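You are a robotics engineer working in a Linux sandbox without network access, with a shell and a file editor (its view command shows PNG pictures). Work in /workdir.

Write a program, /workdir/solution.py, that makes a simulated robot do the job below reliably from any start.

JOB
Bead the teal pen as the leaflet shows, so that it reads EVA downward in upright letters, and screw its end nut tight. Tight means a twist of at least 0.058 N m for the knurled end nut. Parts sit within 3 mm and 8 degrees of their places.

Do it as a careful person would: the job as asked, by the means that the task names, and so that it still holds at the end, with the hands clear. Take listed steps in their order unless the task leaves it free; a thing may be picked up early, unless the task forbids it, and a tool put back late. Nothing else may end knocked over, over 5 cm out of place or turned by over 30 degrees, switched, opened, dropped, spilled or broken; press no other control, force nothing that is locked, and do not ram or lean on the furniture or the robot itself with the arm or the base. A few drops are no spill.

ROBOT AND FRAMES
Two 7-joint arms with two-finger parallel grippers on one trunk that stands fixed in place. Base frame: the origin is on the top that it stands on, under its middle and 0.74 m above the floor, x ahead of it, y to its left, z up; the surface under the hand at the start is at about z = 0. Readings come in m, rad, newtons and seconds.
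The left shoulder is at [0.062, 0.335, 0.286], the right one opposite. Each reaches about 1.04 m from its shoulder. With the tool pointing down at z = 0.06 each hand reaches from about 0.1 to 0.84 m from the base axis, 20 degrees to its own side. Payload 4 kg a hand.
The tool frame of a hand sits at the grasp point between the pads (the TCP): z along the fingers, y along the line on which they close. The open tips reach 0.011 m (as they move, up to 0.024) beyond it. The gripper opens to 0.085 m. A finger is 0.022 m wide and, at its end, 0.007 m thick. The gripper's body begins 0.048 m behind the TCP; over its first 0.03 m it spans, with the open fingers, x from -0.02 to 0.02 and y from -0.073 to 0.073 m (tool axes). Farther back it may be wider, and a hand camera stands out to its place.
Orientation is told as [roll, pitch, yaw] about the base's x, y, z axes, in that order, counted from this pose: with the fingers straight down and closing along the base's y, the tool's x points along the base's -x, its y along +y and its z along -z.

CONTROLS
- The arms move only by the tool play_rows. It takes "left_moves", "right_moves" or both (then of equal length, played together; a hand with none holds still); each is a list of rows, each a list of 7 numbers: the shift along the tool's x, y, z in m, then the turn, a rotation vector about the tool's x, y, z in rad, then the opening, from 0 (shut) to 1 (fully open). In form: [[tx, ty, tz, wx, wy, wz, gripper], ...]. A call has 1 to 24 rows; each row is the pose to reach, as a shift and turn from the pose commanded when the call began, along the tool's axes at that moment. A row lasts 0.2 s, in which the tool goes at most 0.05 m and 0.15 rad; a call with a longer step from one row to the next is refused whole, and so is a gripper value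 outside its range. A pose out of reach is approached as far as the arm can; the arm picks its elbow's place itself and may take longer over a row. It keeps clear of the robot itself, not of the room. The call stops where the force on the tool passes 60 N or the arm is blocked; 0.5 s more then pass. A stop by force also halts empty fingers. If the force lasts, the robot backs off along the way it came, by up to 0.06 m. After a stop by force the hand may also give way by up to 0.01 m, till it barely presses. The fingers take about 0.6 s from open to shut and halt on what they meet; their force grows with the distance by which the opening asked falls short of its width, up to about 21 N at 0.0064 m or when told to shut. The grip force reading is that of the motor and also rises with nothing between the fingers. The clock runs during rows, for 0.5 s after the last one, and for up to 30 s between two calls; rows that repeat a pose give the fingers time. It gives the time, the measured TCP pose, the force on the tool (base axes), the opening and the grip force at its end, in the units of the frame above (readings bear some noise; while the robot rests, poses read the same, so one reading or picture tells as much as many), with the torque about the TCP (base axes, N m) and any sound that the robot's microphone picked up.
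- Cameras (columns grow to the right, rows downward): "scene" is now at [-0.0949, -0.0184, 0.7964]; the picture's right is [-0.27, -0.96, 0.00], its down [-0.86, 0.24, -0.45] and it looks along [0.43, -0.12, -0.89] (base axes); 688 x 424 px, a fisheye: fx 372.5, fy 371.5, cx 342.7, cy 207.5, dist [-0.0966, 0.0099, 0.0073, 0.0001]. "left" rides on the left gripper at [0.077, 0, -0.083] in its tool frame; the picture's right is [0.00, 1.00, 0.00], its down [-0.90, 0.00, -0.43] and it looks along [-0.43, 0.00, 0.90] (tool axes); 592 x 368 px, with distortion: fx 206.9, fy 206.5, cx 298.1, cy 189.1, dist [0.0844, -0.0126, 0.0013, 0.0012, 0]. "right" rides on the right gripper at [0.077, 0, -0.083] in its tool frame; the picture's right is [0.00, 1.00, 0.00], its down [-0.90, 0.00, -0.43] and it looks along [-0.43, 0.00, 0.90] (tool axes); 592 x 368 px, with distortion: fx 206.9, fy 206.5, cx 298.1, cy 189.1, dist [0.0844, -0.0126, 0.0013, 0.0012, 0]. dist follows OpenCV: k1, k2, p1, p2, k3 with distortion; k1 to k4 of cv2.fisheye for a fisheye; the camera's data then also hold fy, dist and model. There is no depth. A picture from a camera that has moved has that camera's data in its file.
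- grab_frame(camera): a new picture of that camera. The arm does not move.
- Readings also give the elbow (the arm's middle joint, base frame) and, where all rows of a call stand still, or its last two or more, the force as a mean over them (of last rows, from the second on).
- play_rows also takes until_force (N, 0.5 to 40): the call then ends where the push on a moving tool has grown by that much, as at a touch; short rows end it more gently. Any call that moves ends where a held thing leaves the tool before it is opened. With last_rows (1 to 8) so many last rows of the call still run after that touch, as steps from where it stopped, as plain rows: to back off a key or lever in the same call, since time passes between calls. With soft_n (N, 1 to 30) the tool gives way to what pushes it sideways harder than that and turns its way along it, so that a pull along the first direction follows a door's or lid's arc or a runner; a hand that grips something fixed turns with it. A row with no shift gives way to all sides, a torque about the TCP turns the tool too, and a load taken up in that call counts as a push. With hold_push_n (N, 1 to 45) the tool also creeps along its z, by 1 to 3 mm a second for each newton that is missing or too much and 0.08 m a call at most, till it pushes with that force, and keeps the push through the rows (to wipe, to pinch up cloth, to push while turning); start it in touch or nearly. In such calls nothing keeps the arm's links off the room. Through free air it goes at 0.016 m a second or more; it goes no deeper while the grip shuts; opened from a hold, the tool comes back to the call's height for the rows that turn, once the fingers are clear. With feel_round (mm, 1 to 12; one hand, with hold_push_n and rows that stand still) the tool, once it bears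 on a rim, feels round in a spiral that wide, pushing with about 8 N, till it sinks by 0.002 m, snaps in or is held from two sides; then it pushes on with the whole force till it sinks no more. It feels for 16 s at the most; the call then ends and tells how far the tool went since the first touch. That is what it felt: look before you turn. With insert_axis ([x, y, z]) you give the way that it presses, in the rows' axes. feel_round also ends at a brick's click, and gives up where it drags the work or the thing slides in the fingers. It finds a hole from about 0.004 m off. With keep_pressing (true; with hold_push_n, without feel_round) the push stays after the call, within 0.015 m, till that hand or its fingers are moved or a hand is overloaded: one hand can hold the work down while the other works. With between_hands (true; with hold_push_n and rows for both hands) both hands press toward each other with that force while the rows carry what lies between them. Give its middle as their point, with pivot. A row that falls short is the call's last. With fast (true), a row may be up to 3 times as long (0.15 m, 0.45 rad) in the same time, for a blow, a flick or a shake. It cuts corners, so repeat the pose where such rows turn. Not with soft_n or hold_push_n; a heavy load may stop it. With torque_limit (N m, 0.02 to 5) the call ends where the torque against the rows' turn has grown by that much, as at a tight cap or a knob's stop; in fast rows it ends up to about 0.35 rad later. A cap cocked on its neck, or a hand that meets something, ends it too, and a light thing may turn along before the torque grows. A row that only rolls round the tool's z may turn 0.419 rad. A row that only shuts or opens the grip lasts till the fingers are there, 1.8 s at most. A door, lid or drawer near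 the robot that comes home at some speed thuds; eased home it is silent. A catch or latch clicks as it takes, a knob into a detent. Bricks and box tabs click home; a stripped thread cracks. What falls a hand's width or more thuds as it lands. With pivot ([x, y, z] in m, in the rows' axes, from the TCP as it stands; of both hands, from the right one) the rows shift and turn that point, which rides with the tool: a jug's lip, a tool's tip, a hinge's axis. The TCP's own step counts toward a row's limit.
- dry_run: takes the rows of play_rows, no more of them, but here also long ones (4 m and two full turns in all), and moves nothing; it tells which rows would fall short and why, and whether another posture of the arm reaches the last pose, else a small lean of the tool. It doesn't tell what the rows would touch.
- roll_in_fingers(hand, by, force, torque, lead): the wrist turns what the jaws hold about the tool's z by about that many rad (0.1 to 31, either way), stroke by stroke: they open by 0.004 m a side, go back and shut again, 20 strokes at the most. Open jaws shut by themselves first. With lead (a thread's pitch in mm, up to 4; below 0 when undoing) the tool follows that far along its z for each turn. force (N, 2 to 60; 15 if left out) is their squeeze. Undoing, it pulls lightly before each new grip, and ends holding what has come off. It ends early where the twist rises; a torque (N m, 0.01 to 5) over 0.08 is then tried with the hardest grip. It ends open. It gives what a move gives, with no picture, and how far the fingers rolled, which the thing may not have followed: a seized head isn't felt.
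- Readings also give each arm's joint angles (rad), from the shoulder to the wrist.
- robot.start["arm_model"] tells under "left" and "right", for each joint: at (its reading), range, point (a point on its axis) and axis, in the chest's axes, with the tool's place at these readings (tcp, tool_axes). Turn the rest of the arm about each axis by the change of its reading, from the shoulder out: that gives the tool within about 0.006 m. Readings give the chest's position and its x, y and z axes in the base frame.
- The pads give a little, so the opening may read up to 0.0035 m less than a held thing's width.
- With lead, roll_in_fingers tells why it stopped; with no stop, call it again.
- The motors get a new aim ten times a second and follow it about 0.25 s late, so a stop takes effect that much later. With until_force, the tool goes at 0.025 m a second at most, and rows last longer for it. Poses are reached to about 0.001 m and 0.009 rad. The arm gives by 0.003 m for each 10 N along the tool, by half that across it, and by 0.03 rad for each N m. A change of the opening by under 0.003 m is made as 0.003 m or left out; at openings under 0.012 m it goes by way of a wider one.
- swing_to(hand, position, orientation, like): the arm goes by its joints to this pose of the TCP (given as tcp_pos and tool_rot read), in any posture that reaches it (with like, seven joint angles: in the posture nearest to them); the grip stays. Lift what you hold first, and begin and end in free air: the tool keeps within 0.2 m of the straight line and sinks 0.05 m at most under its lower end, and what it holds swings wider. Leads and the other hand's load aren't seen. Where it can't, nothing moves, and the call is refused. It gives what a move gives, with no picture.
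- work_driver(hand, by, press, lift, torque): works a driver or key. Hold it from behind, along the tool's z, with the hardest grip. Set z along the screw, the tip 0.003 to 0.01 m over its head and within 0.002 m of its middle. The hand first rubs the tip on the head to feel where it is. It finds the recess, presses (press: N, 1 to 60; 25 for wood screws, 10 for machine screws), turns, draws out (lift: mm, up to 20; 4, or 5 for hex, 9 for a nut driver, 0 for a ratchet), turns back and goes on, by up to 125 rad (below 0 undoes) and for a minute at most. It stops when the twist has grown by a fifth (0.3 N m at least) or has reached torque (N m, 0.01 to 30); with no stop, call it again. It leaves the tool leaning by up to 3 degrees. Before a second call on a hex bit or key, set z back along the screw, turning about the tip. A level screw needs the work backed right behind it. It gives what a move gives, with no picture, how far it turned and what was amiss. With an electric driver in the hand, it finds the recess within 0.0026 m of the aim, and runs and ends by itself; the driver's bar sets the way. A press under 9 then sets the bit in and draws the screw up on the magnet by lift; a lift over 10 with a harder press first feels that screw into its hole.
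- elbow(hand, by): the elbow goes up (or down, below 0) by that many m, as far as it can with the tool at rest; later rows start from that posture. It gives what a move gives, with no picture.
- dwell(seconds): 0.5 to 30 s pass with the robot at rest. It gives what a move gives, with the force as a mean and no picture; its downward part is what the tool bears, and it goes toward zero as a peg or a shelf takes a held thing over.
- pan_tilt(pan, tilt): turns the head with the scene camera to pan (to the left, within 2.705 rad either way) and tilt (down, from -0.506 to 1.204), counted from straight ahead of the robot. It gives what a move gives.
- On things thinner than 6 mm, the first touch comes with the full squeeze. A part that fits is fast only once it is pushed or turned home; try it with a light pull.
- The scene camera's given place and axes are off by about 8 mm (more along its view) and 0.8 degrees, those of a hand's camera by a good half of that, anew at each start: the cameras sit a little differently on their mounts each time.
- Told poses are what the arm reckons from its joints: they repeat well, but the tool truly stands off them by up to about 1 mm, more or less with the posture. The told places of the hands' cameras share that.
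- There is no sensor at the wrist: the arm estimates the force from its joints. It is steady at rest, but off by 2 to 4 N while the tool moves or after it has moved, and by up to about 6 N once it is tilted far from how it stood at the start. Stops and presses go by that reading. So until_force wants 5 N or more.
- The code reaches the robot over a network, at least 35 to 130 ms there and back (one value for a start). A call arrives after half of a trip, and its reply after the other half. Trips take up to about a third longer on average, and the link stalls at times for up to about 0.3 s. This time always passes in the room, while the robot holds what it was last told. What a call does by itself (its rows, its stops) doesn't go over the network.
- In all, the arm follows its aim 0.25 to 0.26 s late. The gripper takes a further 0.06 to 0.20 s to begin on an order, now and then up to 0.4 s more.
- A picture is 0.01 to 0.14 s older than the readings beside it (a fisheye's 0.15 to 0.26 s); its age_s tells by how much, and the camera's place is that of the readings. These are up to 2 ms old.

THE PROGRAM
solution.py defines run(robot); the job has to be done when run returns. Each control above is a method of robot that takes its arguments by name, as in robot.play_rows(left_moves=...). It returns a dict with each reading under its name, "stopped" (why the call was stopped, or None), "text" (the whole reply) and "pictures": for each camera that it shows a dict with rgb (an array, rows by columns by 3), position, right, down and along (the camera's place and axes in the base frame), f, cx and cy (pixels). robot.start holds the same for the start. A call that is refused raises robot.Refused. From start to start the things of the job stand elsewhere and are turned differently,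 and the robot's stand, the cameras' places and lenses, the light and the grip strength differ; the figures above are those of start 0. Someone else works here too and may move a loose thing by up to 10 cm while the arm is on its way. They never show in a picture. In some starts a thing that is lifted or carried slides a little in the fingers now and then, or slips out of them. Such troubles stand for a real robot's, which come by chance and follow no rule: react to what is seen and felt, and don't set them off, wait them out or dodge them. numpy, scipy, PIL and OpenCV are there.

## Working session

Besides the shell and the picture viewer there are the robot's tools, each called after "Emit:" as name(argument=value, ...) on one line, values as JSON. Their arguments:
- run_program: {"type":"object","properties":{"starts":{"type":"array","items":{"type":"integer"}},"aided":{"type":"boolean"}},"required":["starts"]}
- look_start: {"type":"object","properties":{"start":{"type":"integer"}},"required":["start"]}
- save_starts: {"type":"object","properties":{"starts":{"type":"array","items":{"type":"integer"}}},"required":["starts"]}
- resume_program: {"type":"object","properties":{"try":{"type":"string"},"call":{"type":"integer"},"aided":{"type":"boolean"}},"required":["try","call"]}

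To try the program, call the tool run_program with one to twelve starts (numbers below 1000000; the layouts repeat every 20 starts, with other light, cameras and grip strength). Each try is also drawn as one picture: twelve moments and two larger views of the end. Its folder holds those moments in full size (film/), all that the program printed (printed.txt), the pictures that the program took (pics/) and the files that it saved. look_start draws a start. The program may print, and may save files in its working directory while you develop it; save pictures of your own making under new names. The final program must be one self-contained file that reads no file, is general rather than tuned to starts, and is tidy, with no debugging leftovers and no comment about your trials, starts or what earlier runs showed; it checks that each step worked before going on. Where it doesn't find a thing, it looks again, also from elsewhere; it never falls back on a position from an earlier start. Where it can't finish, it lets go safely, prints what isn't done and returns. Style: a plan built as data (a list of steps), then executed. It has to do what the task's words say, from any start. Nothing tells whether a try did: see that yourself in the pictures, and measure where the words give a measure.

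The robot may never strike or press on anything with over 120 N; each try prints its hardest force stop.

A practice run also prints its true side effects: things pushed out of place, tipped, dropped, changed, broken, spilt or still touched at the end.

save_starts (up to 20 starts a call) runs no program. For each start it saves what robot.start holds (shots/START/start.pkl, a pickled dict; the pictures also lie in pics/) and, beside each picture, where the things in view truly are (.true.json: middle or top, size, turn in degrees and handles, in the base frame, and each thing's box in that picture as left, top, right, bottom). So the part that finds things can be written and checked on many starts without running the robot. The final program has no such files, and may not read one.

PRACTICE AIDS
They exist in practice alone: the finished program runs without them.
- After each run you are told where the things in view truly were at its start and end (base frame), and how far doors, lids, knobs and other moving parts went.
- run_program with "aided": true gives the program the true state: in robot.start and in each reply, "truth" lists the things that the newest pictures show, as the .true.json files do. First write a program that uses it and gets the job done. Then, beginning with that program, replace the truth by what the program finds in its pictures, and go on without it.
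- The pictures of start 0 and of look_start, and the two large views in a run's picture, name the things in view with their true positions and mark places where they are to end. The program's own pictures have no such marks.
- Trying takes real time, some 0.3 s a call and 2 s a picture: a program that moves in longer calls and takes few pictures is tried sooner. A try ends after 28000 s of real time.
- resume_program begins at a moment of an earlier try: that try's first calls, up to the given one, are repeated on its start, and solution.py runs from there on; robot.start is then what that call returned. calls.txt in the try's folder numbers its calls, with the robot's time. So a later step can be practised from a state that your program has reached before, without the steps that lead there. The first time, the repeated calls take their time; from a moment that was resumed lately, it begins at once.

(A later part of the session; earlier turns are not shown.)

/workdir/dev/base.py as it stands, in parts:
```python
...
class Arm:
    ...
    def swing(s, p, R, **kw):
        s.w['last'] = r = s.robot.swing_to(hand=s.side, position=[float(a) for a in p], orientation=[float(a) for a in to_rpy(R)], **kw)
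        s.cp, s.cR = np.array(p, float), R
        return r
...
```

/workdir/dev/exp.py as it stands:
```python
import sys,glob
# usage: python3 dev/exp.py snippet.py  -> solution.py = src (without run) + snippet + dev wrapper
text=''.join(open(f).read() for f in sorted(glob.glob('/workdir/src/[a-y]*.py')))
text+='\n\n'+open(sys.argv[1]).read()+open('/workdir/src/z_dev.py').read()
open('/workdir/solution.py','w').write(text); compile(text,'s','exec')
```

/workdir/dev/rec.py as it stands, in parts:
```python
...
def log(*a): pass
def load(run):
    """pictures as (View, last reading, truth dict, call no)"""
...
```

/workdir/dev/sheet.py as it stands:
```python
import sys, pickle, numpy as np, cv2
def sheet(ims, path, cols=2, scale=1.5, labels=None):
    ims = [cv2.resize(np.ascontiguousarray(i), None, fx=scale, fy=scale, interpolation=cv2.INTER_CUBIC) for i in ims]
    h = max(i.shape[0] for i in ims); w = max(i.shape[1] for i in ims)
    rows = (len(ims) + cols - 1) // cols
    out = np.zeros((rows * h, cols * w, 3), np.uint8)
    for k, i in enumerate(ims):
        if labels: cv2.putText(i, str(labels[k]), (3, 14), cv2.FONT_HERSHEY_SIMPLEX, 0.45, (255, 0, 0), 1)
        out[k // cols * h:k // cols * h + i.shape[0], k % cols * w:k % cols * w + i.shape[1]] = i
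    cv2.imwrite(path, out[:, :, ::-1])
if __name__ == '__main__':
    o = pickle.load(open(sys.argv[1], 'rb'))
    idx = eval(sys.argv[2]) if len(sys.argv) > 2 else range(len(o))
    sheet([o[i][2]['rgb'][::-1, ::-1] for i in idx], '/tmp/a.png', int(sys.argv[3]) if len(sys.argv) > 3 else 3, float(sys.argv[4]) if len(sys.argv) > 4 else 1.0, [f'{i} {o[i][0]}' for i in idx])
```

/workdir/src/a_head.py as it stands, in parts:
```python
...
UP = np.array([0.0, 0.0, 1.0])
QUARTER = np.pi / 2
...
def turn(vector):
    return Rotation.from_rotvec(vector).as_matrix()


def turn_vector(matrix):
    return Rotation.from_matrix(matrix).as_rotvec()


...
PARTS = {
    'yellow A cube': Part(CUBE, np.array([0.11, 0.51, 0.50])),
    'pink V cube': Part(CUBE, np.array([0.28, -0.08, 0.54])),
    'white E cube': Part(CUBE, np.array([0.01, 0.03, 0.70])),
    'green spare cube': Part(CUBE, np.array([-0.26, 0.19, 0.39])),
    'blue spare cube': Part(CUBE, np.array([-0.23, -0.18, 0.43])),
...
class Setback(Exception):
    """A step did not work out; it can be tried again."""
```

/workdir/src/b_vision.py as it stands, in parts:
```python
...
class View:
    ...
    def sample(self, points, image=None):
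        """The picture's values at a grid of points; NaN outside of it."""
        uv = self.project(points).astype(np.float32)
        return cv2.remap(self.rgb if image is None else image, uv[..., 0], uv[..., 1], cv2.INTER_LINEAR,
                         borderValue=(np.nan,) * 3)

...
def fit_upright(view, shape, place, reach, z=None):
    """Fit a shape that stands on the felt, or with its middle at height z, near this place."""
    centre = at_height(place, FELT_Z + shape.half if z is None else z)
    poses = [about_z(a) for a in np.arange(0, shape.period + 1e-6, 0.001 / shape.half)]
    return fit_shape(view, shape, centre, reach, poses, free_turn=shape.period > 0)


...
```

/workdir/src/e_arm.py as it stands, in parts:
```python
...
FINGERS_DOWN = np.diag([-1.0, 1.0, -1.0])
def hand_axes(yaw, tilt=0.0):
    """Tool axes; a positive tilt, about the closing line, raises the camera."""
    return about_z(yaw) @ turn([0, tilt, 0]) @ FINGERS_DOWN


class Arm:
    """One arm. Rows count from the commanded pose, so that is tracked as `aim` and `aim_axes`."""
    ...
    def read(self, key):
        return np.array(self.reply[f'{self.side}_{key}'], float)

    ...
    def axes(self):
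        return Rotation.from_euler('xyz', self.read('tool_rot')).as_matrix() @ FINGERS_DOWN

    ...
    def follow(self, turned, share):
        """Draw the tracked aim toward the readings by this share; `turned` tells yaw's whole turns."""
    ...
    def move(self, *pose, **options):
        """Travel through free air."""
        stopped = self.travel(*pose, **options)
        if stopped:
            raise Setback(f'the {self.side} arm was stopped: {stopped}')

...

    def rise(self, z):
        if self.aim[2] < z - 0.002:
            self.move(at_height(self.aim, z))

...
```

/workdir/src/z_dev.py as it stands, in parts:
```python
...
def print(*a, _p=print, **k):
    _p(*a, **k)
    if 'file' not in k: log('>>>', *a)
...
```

View /tmp/s.png

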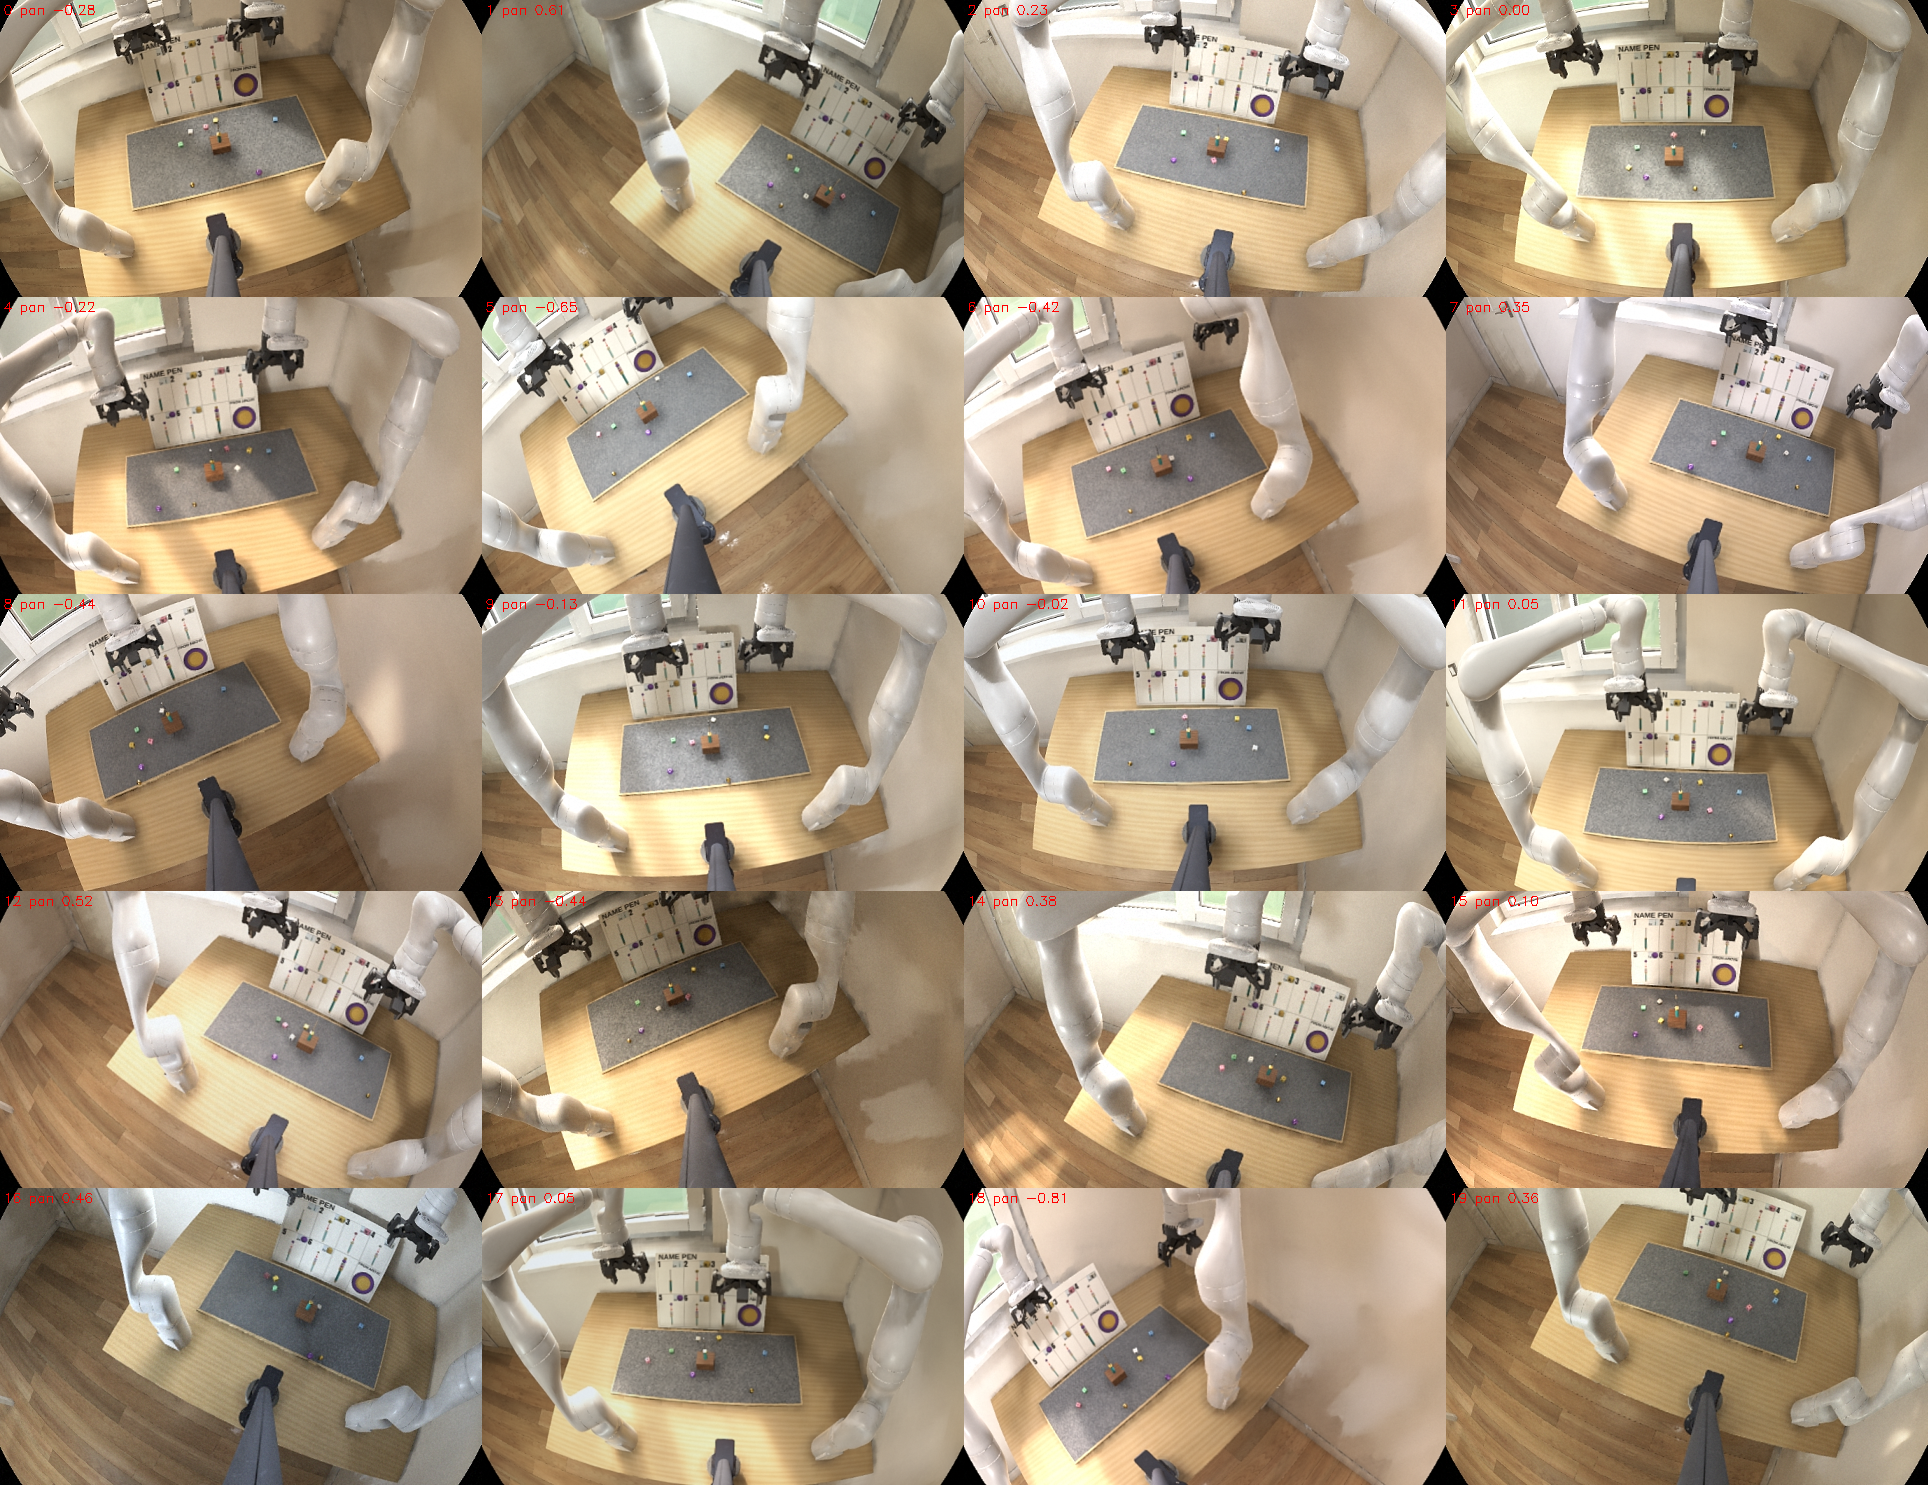

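```bash
cd /workdir; cat > dev/kin.py <<'E'
exec(open('/workdir/dev/rec.py').read())
S=pickle.load(open('/workdir/shots/0/start.pkl','rb'))
def fk(side,q,S=S):
    m=S['arm_model'][side]; R=np.eye(3); t=np.zeros(3); pts=[]
    for a,p,ax,qi in zip(m['at'],m['point'],m['axis'],q):
        p=np.array(p); pts.append(R@p+t+S['chest position'])
        r=turn(np.array(ax)*(qi-a)); t=t+R@(p-r@p); R=R@r
    return R@np.array(m['tcp'])+t+S['chest position'], R@np.array(m['tool_axes']).T, pts
def ik(side,place,axes,q0,fix=None):
    def f(q):
        p,R,_=fk(side,q)
        return np.r_[(p-place)*100,turn_vector(R.T@axes)*30,(q-q0)*0.01,([] if fix is None else [(q[fix[0]]-fix[1])*3])]
    r=least_squares(f,q0); return r.x,np.abs(r.fun[:6]).max()
E
cat > /tmp/a.py <<'E'
exec(open('/workdir/dev/kin.py').read())
p,R,_=fk('left',S['left_joint angles']); print(p,R)
for pen in ([0.365,-0.12],[0.315,0.08]):
  for z in (0.078,0.132):
    q=np.array([-0.72,1.83,-1.11,2.17,-0.98,0.09,3.03])
    for j3 in (-1.1,-0.8,-0.5,-0.2,0.1):
        q,e=ik('left',np.array(pen+[z]),hand_axes(QUARTER,np.radians(83)),q,(2,j3))
        print(pen,z,q,round(e,2),fk('left',q)[2][3])
E
python3 /tmp/a.py
```

```text
[0.45 0.08 0.36] [[-1.  0.  0.]
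 [ 0.  1.  0.]
 [-0.  0. -1.]]
[0.365, -0.12] 0.078 [-0.35  1.79 -1.1   2.07  0.96 -0.31  0.99] 0.0 [0.44 0.48 0.2 ]
[0.365, -0.12] 0.078 [-0.18  1.53 -0.8   2.08  1.21 -0.69  0.56] 0.0 [0.47 0.41 0.31]
[0.365, -0.12] 0.078 [ 0.04  1.35 -0.5   2.09  1.22 -1.04  0.39] 0.0 [0.47 0.32 0.38]
[0.365, -0.12] 0.078 [ 0.27  1.26 -0.2   2.09  1.17 -1.34  0.26] 0.0 [0.45 0.23 0.42]
[0.365, -0.12] 0.078 [ 0.51  1.24  0.1   2.1   1.09 -1.62  0.13] 0.0 [0.41 0.14 0.42]
[0.365, -0.12] 0.132 [-0.31  1.6  -1.1   2.14  0.92 -0.4   0.86] 0.0 [0.46 0.47 0.28]
[0.365, -0.12] 0.132 [-0.15  1.35 -0.8   2.15  1.15 -0.75  0.48] 0.0 [0.46 0.4  0.38]
[0.365, -0.12] 0.132 [ 0.06  1.19 -0.5   2.15  1.18 -1.06  0.31] 0.0 [0.45 0.31 0.44]
[0.365, -0.12] 0.132 [ 0.28  1.11 -0.2   2.16  1.16 -1.33  0.18] 0.0 [0.42 0.23 0.48]
[0.365, -0.12] 0.132 [ 0.51  1.09  0.1   2.17  1.11 -1.58  0.06] 0.0 [0.39 0.15 0.48]
[0.315, 0.08] 0.078 [-1.12  1.96 -1.1   2.29  0.79  0.3   1.4 ] 0.0 [0.22 0.69 0.13]
[0.315, 0.08] 0.078 [-0.91  1.64 -0.8   2.29 -0.95  0.37  3.15] 0.0 [0.31 0.67 0.26]
[0.315, 0.08] 0.078 [-0.66  1.44 -0.5   2.3  -1.29  0.77  3.48] 0.0 [0.38 0.59 0.34]
[0.315, 0.08] 0.078 [-0.4   1.33 -0.2   2.31 -1.39  1.13  3.58] 0.0 [0.43 0.49 0.39]
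[0.315, 0.08] 0.078 [-0.14  1.31  0.1   2.32 -1.44  1.47  3.64] 0.0 [0.46 0.39 0.39]
[0.315, 0.08] 0.132 [-1.03  1.72 -1.1   2.37 -0.06  0.17  2.11] 0.0 [0.27 0.69 0.23]
[0.315, 0.08] 0.132 [-0.85  1.44 -0.8   2.38 -1.2   0.49  3.26] 0.0 [0.33 0.65 0.35]
[0.315, 0.08] 0.132 [-0.63  1.26 -0.5   2.38 -1.35  0.85  3.43] 0.0 [0.38 0.57 0.42]
[0.315, 0.08] 0.132 [-0.39  1.17 -0.2   2.39 -1.4   1.17  3.5 ] 0.0 [0.42 0.48 0.45]
[0.315, 0.08] 0.132 [-0.14  1.15  0.1   2.4  -1.41  1.47  3.55] 0.0 [0.44 0.39 0.46]
```

```bash
cd /workdir; python3 - <<'E'
s=open('src/e_arm.py').read()
s=s.replace('''    def rise(self, z):''','''    def swing(self, place, yaw, tilt, posture):
        """Go to a pose by the joints, in the posture nearest to the given one."""
        orientation = Rotation.from_matrix(hand_axes(yaw, tilt) @ FINGERS_DOWN).as_euler('xyz')
        self.reply = self.robot.swing_to(hand=self.side, position=list(map(float, place)),
                                         orientation=orientation.tolist(), like=posture)
        self.yaw = yaw
        self.follow(0.0, 1)
        if np.linalg.norm(self.place - place) > 0.01:
            raise Setback(f'the {self.side} arm did not get into its posture')

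    def rise(self, z):''')
open('src/e_arm.py','w').write(s)
E
cat > /tmp/e1.py <<'E'
def run(robot):
    L=Arm(robot,'left'); R=Arm(robot,'right')
    pen=[t for t in robot.start['truth'] if 'pen' in t['name']][0]['centre']
    J=lambda A:(np.round(A.read('joint angles'),2).tolist(),np.round(A.read('elbow'),2).tolist(),A.reply['time'])
    L.move([0.32,0.52,0.36],0,0); print(*J(L))
    try:
        L.swing([0.32,0.52,0.36],QUARTER,np.radians(83),[-0.5,1.0,-0.2,1.9,1.2,-1.2,0.3]); print(*J(L))
    except Exception as e: print(str(e)[:300]); return
    R.rise(0.36)
    try: R.swing([0.36,-0.1,0.36],0,0,[0.3,0.3,-0.4,1.45,0.1,1.4,2.3]); print(*J(R))
    except Exception as e: print(str(e)[:300])
    L.move([pen[0],pen[1]+0.2,0.2]); L.move([pen[0],pen[1]+0.06,0.085]); print(*J(L))
E
python3 dev/exp.py /tmp/e1.py
```

```text
(no output)
```

Emit:
run_program(starts=[8,3,18,7], aided=true)

```text
start 8: the program ran to its end; ended at 23 s after 6 calls; force stops 0; side effects: none; picture: runs/017_start8/film.png
truly, at the start (base frame, m): yellow letter cube middle [0.309, 0.195, 0.02], turned 66.0 degrees; pink letter cube middle [0.292, 0.125, 0.02], turned 46.0 degrees; white letter cube middle [0.383, 0.051, 0.02], turned 57.0 degrees; purple focal bead middle [0.22, 0.186, 0.021], turned -30.0 degrees; knurled end nut middle [0.174, 0.213, 0.02], turned -39.0 degrees; teal pen middle [0.315, 0.03, 0.094], turned -90.0 degrees; leaflet middle [0.58, 0.017, 0.133], turned -91.0 degrees; grey project board middle [0.315, 0.03, 0.027], turned -90.0 degrees; green letter cube middle [0.355, 0.16, 0.02], turned -82.0 degrees; blue letter cube middle [0.365, -0.18, 0.02], turned -104.0 degrees
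truly, at the end (base frame, m): yellow letter cube middle [0.309, 0.195, 0.02], turned 66.0 degrees; pink letter cube middle [0.292, 0.125, 0.02], turned 46.0 degrees; white letter cube middle [0.383, 0.051, 0.02], turned 57.0 degrees; purple focal bead middle [0.22, 0.186, 0.021], turned -30.0 degrees; knurled end nut middle [0.174, 0.213, 0.02], turned -39.0 degrees; teal pen middle [0.315, 0.03, 0.094], turned -90.0 degrees; grey project board middle [0.315, 0.03, 0.027], turned -90.0 degrees; green letter cube middle [0.355, 0.16, 0.02], turned -82.0 degrees; leaflet middle [0.58, 0.017, 0.133], turned -91.0 degrees; blue letter cube middle [0.365, -0.18, 0.02], turned -104.0 degrees
[-0.08, 0.01, 0.56, 1.68, -0.01, 1.45, -2.49] [0.07, 0.34, 0.71] 1.3
[-1.46, 0.94, -0.74, 1.36, 2.66, -2.05, -0.95] [0.09, 0.66, 0.54] 15.4
[0.28, 0.18, -0.45, 1.5, 0.08, 1.47, 2.41] [0.13, -0.32, 0.7] 18.7
[-0.97, 1.66, -0.85, 2.3, 2.37, -0.34, -0.18] [0.29, 0.68, 0.25] 22.7

start 3: the program ran to its end; ended at 27 s after 6 calls; force stops 0; side effects: none; picture: runs/017_start3/film.png
truly, at the start (base frame, m): yellow letter cube middle [0.278, 0.183, 0.02], turned -127.0 degrees; pink letter cube middle [0.407, 0.034, 0.02], turned 52.0 degrees; white letter cube middle [0.42, -0.071, 0.02], turned 169.0 degrees; purple focal bead middle [0.244, 0.121, 0.021], turned 89.0 degrees; knurled end nut middle [0.207, -0.039, 0.02], turned 81.0 degrees; leaflet middle [0.573, 0.03, 0.133], turned -90.0 degrees; blue letter cube middle [0.365, -0.18, 0.02], turned -104.0 degrees; teal pen middle [0.315, 0.03, 0.094], turned -90.0 degrees; grey project board middle [0.315, 0.03, 0.027], turned -90.0 degrees; green letter cube middle [0.355, 0.16, 0.02], turned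 -82.0 degrees
truly, at the end (base frame, m): yellow letter cube middle [0.278, 0.183, 0.02], turned -127.0 degrees; pink letter cube middle [0.407, 0.034, 0.02], turned 52.0 degrees; white letter cube middle [0.42, -0.071, 0.02], turned 169.0 degrees; purple focal bead middle [0.244, 0.121, 0.021], turned 89.0 degrees; knurled end nut middle [0.207, -0.039, 0.02], turned 81.0 degrees; teal pen middle [0.315, 0.03, 0.094], turned -90.0 degrees; grey project board middle [0.315, 0.03, 0.027], turned -90.0 degrees; green letter cube middle [0.355, 0.16, 0.02], turned -82.0 degrees; leaflet middle [0.573, 0.03, 0.133], turned -90.0 degrees; blue letter cube middle [0.365, -0.18, 0.02], turned -104.0 degrees
[1.54, -0.88, 1.0, 1.69, 0.76, 1.92, 2.69] [0.06, 0.65, 0.56] 2.7
[-1.46, 0.94, -0.75, 1.35, 2.67, -2.05, -0.95] [0.09, 0.67, 0.54] 20.3
[0.28, 0.18, -0.46, 1.51, 0.09, 1.47, 2.4] [0.13, -0.32, 0.7] 22.8
[-0.97, 1.65, -0.85, 2.3, 2.37, -0.34, -0.19] [0.29, 0.68, 0.26] 26.9

start 18: the program ran to its end; ended at 43 s after 6 calls; force stops 0; side effects: none; picture: runs/017_start18/film.png
truly, at the start (base frame, m): yellow letter cube middle [0.359, -0.229, 0.02], turned 160.0 degrees; pink letter cube middle [0.374, 0.064, 0.02], turned 121.0 degrees; white letter cube middle [0.397, -0.237, 0.02], turned 71.0 degrees; purple focal bead middle [0.232, -0.251, 0.021], turned -74.0 degrees; knurled end nut middle [0.255, -0.072, 0.02], turned 161.0 degrees; leaflet middle [0.627, -0.081, 0.133], turned -90.0 degrees; blue letter cube middle [0.415, -0.33, 0.02], turned -104.0 degrees; teal pen middle [0.365, -0.12, 0.094], turned -90.0 degrees; green letter cube middle [0.405, 0.01, 0.02], turned -82.0 degrees; grey project board middle [0.365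, -0.12, 0.027], turned -90.0 degrees
truly, at the end (base frame, m): yellow letter cube middle [0.359, -0.229, 0.02], turned 160.0 degrees; pink letter cube middle [0.374, 0.064, 0.02], turned 121.0 degrees; white letter cube middle [0.397, -0.237, 0.02], turned 71.0 degrees; purple focal bead middle [0.232, -0.251, 0.021], turned -74.0 degrees; knurled end nut middle [0.255, -0.072, 0.02], turned 161.0 degrees; teal pen middle [0.365, -0.12, 0.094], turned -90.0 degrees; grey project board middle [0.365, -0.12, 0.027], turned -90.0 degrees; green letter cube middle [0.405, 0.01, 0.02], turned -82.0 degrees; leaflet middle [0.627, -0.081, 0.133], turned -90.0 degrees; blue letter cube middle [0.415, -0.33, 0.02], turned -104.0 degrees
[-1.74, 0.58, -1.83, 1.64, 0.56, 1.65, 3.06] [0.01, 0.55, 0.64] 5.2
[-1.47, 0.95, -0.76, 1.35, 2.67, -2.05, -0.96] [0.09, 0.67, 0.54] 20.6
[0.28, 0.18, -0.46, 1.5, 0.09, 1.47, 2.4] [0.13, -0.32, 0.7] 36.6
[-0.64, 2.09, -1.35, 2.15, 2.01, 0.24, 0.11] [0.35, 0.56, 0.08] 42.5

start 7: the program ran to its end; ended at 32 s after 5 calls; force stops 0; side effects: none; picture: runs/017_start7/film.png
truly, at the start (base frame, m): yellow letter cube middle [0.465, -0.143, 0.02], turned 70.0 degrees; pink letter cube middle [0.355, 0.081, 0.02], turned -164.0 degrees; white letter cube middle [0.406, -0.184, 0.02], turned -26.0 degrees; purple focal bead middle [0.242, 0.127, 0.021], turned 153.0 degrees; knurled end nut middle [0.289, -0.25, 0.02], turned 14.0 degrees; teal pen middle [0.365, -0.07, 0.094], turned -90.0 degrees; leaflet middle [0.623, -0.07, 0.133], turned -90.0 degrees; blue letter cube middle [0.415, -0.28, 0.02], turned -104.0 degrees; green letter cube middle [0.405, 0.06, 0.02], turned -82.0 degrees; grey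 project board middle [0.365, -0.07, 0.027], turned -90.0 degrees
truly, at the end (base frame, m): yellow letter cube middle [0.465, -0.143, 0.02], turned 70.0 degrees; pink letter cube middle [0.355, 0.081, 0.02], turned -164.0 degrees; white letter cube middle [0.406, -0.184, 0.02], turned -26.0 degrees; purple focal bead middle [0.242, 0.127, 0.021], turned 153.0 degrees; knurled end nut middle [0.289, -0.25, 0.02], turned 14.0 degrees; teal pen middle [0.365, -0.07, 0.094], turned -90.0 degrees; grey project board middle [0.365, -0.07, 0.027], turned -90.0 degrees; green letter cube middle [0.405, 0.06, 0.02], turned -82.0 degrees; leaflet middle [0.623, -0.07, 0.133], turned -90.0 degrees; blue letter cube middle [0.415, -0.28, 0.02], turned -104.0 degrees
[-1.57, 0.84, -2.06, 1.64, 0.76, 1.88, 2.74] [0.05, 0.64, 0.57] 5.3
[-1.46, 0.94, -0.74, 1.35, 2.66, -2.05, -0.95] [0.09, 0.67, 0.54] 22.7
[0.3, 0.18, -0.44, 1.51, 0.08, 1.47, 2.4] [0.13, -0.31, 0.7] 27.6
[-0.71, 1.82, -1.09, 2.17, 1.98, -0.11, 0.07] [0.36, 0.6, 0.19] 32.2
```

```bash
cd /workdir; cat > /tmp/a.py <<'E'
exec(open('/workdir/dev/rec.py').read())
import re
def closes(run):
    P,rec=load(run); out=[]; name=None
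    for l in open(f'/workdir/runs/{run}/log.txt'):
        m=re.match(r'c\d+ p(\d+) t\d+ grasp (\w+ \w+( cube)?)',l)
        if m: name=m.group(2)
        m=re.match(r'c\d+ p(\d+) t\d+ close ([\d.]+)',l)
        if m and float(m.group(2))>1.6:
            v,last,T,c=P[int(m.group(1))]; key={'end':'knurled'}.get(name.split()[0],name.split()[0])
            if key in T:
                fit=fit_upright(v,PARTS[name].shape,T[key]['centre'],0.004); out.append((run,name,v,fit))
    return out
C=sum((closes(r) for r in ('013_start43','013_start46','014_start42','014_start53','014_start59')),[])
pickle.dump([(r,n,v.__dict__,tuple(f)) for r,n,v,f in C],open('/tmp/closes.pkl','wb'))
ims=[]
g=np.linspace(-0.008,0.008,33); u,w=np.meshgrid(g,-g)
for run,name,v,fit in C:
    if 'cube' not in name: continue
    sides=[s*fit.axes[:,i] for i in (0,1) for s in (1,-1)]; n=max(sides,key=lambda n:n@(v.place-fit.centre))
    a=v.sample(fit.centre+0.008*n+u[...,None]*np.cross(UP,n)+w[...,None]*UP)
    b=v.sample(fit.centre+0.008*UP+u[...,None]*np.cross(UP,n)-w[...,None]*n)
    ims.append(np.nan_to_num(np.vstack([b,a])).astype(np.uint8))
print(len(ims)); sheet(ims,'/tmp/s.png',12,4)
E
python3 /tmp/a.py
```

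```text
43
```

View /tmp/s.png

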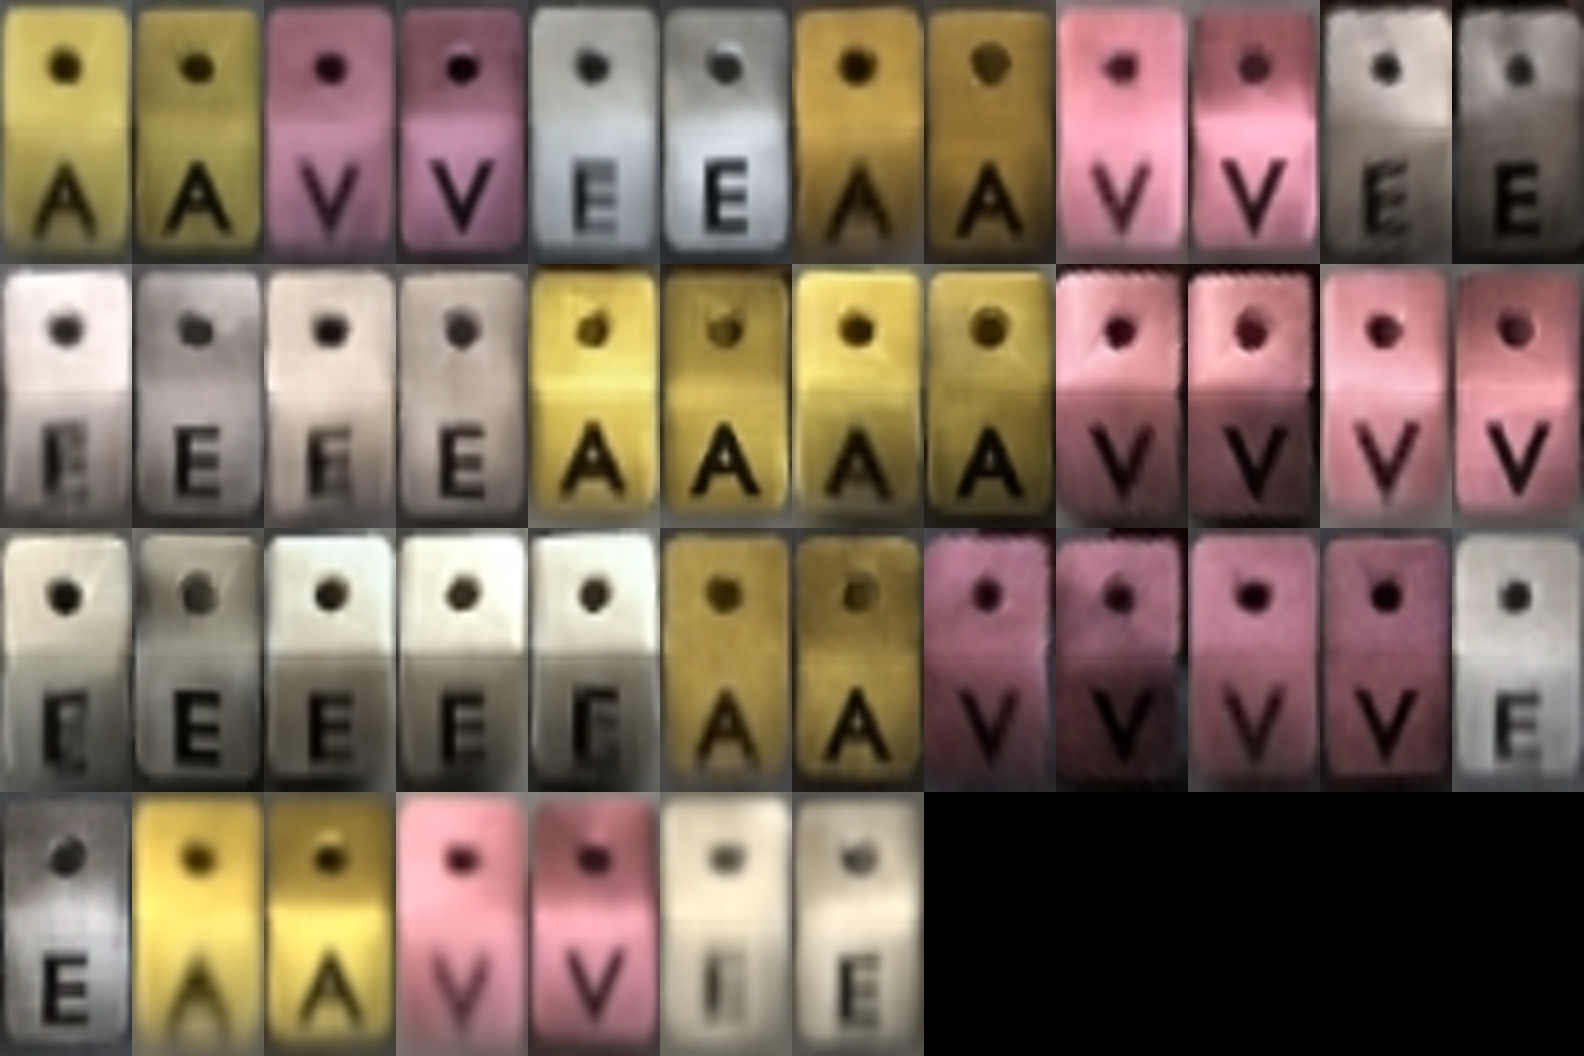

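```bash
cd /workdir; sed -n '/c119/,/c150/p' runs/014_start59/log.txt | cut -c1-200 | grep -v "held "; cat > /tmp/a.py <<'E'
exec(open('/workdir/dev/rec.py').read())
P,rec=load('014_start59')
for i in range(131,146):
    k,kw,r=rec[i]
    if k=='play_rows': print(i+1,len(kw.get('right_moves',[])),{k:v for k,v in kw.items() if 'moves' not in k}, np.array(r['right_tcp_pos'])*1000, r['right_tool_rot'], r['right_force'], r['left_force'], r['right_grip_width'],(r['stopped'] or '')[:60])
for p in range(40,45): print(P[p][3], P[p][2].get('knurled'))
E
python3 /tmp/a.py
```

```text
c119 p36 t161 left [-0.86 1.40 -0.63 2.11 -0.83 0.78 2.94] [0.3259 0.6469 0.3609]
c120 p36 t164 left [-0.0003 0.0018 0.0782] [-6.60 2.00 1.00] [0.27 -0.14 0.68]
c121 p36 t166 left [-0.0004 0.0018 0.0782] [-7.20 1.90 1.20] [0.26 -0.14 0.66] 0.0117
c126 p39 t170 block 1.194 [-0.36 1.07]
c126 p39 t170 rod 2.074 [1.14 -2.88]
c129 p40 t173 hover [0.4382 0.5335 -0.642]
c132 p41 t176 hover [-0.4482 -0.0177 0.323]
c133 p41 t178 sunk 2.777 True [-0.90 0.40 0.10]
c134 p41 t182 turn [0.3665 0.0783 0.1951] [-2.80 0.10 4.80] -0.253 None
c135 p41 t186 turn [0.3666 0.0787 0.1947] [-2.20 -0.60 4.40] -2.368 None
c137 p42 t188 pull None [-0.0002 -0.0004 0.0002] [-1.40 0.50 -1.60]
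c137 p42 t188 >>> start the end nut: the nut did not catch the thread
c138 p42 t189 >>> clearing the hands: the right arm fell short of a pose
c147 p43 t207 block 1.736 [-0.1316 -0.2577]
c147 p43 t207 stock gr1 bl1 2
c150 p44 t213 block 1.644 [-0.5736 -0.0704]
133 7 {'until_force': 7} [366.7  78.1 196.1] [-0.002, 0.003, -0.014] [-0.9, 0.4, 0.1] [-8.3, 1.9, 0.5] 0.0141 stopped in row 7 (right hand): the force on the tool changed
134 12 {'hold_push_n': 5} [366.5  78.3 195.1] [-0.003, 0.0, -2.417] [-2.8, 0.1, 4.8] [-5.6, 1.9, 1.8] 0.0136 
135 12 {'hold_push_n': 5} [366.6  78.7 194.7] [0.0, 0.002, 1.465] [-2.2, -0.6, 4.4] [-6.5, 1.4, 1.6] 0.0136 
137 5 {'until_force': 5} [366.4  78.3 194.9] [0.0, 0.0, 1.465] [-1.4, 0.5, -1.6] [-6.9, 0.5, 2.5] 0.0136 
138 1 {} [365.7  76.8 213.2] [0.005, 0.007, 1.466] [-2.8, 2.8, -21.8] [-2.1, 0.8, 19.4] 0.0136 
139 18 {} [369.4  78.2 226.8] [-0.011, -0.002, 1.695] [-0.8, 0.7, -1.2] [-6.0, 0.8, 1.7] 0.0 stopped in row 2 (right hand): the held thing left the tool;
140 4 {} [368.9  78.4 226.6] [-0.011, -0.002, 1.695] [-0.5, 0.3, -0.7] [-5.9, 1.3, 2.2] 0.0348 
141 0 {} [368.9  78.4 226.7] [-0.011, -0.002, 1.695] [-0.5, 0.3, -0.6] [-5.6, 1.3, 2.6] 0.0348 
142 0 {} [368.9  78.4 226.7] [-0.011, -0.003, 1.695] [-0.5, 0.3, -0.6] [-6.8, -1.4, 1.7] 0.0348 
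143 0 {} [368.9  78.4 226.7] [-0.011, -0.002, 1.695] [-0.4, 0.2, -0.6] [-8.4, -1.1, 0.4] 0.0348 
144 0 {} [368.9  78.4 226.7] [-0.011, -0.002, 1.695] [-0.1, 0.1, -0.6] [2.3, -1.9, -2.9] 0.0348 
145 17 {} [377.8  78.5 248.1] [0.002, 0.004, -2.304] [-1.0, 0.4, -0.1] [1.1, -2.0, -1.3] 0.0348 
146 17 {} [386.   79.9 270. ] [0.002, 0.002, -0.01] [-1.3, -0.5, -0.3] [1.1, -2.1, -1.3] 0.0348 
129 {'name': 'knurled end nut', 'centre': [0.367, 0.078, 0.182], 'size': [0.014, 0.014, 0.015], 'yaw': 149.0, 'tilt': 0, 'foot_top_z': [0.174, 0.189]}
132 {'name': 'knurled end nut', 'centre': [0.366, 0.077, 0.182], 'size': [0.014, 0.014, 0.015], 'yaw': 149.0, 'tilt': 0, 'foot_top_z': [0.175, 0.19]}
136 {'name': 'knurled end nut', 'centre': [0.366, 0.078, 0.177], 'size': [0.014, 0.014, 0.015], 'yaw': -117.0, 'tilt': 1, 'foot_top_z': [0.169, 0.185]}
147 {'name': 'knurled end nut', 'centre': [0.366, 0.076, 0.177], 'size': [0.014, 0.014, 0.015], 'yaw': -109.0, 'tilt': 2, 'foot_top_z': [0.169, 0.185]}
150 {'name': 'knurled end nut', 'centre': [0.366, 0.076, 0.177], 'size': [0.014, 0.014, 0.015], 'yaw': -109.0, 'tilt': 2, 'foot_top_z': [0.169, 0.185]}
```

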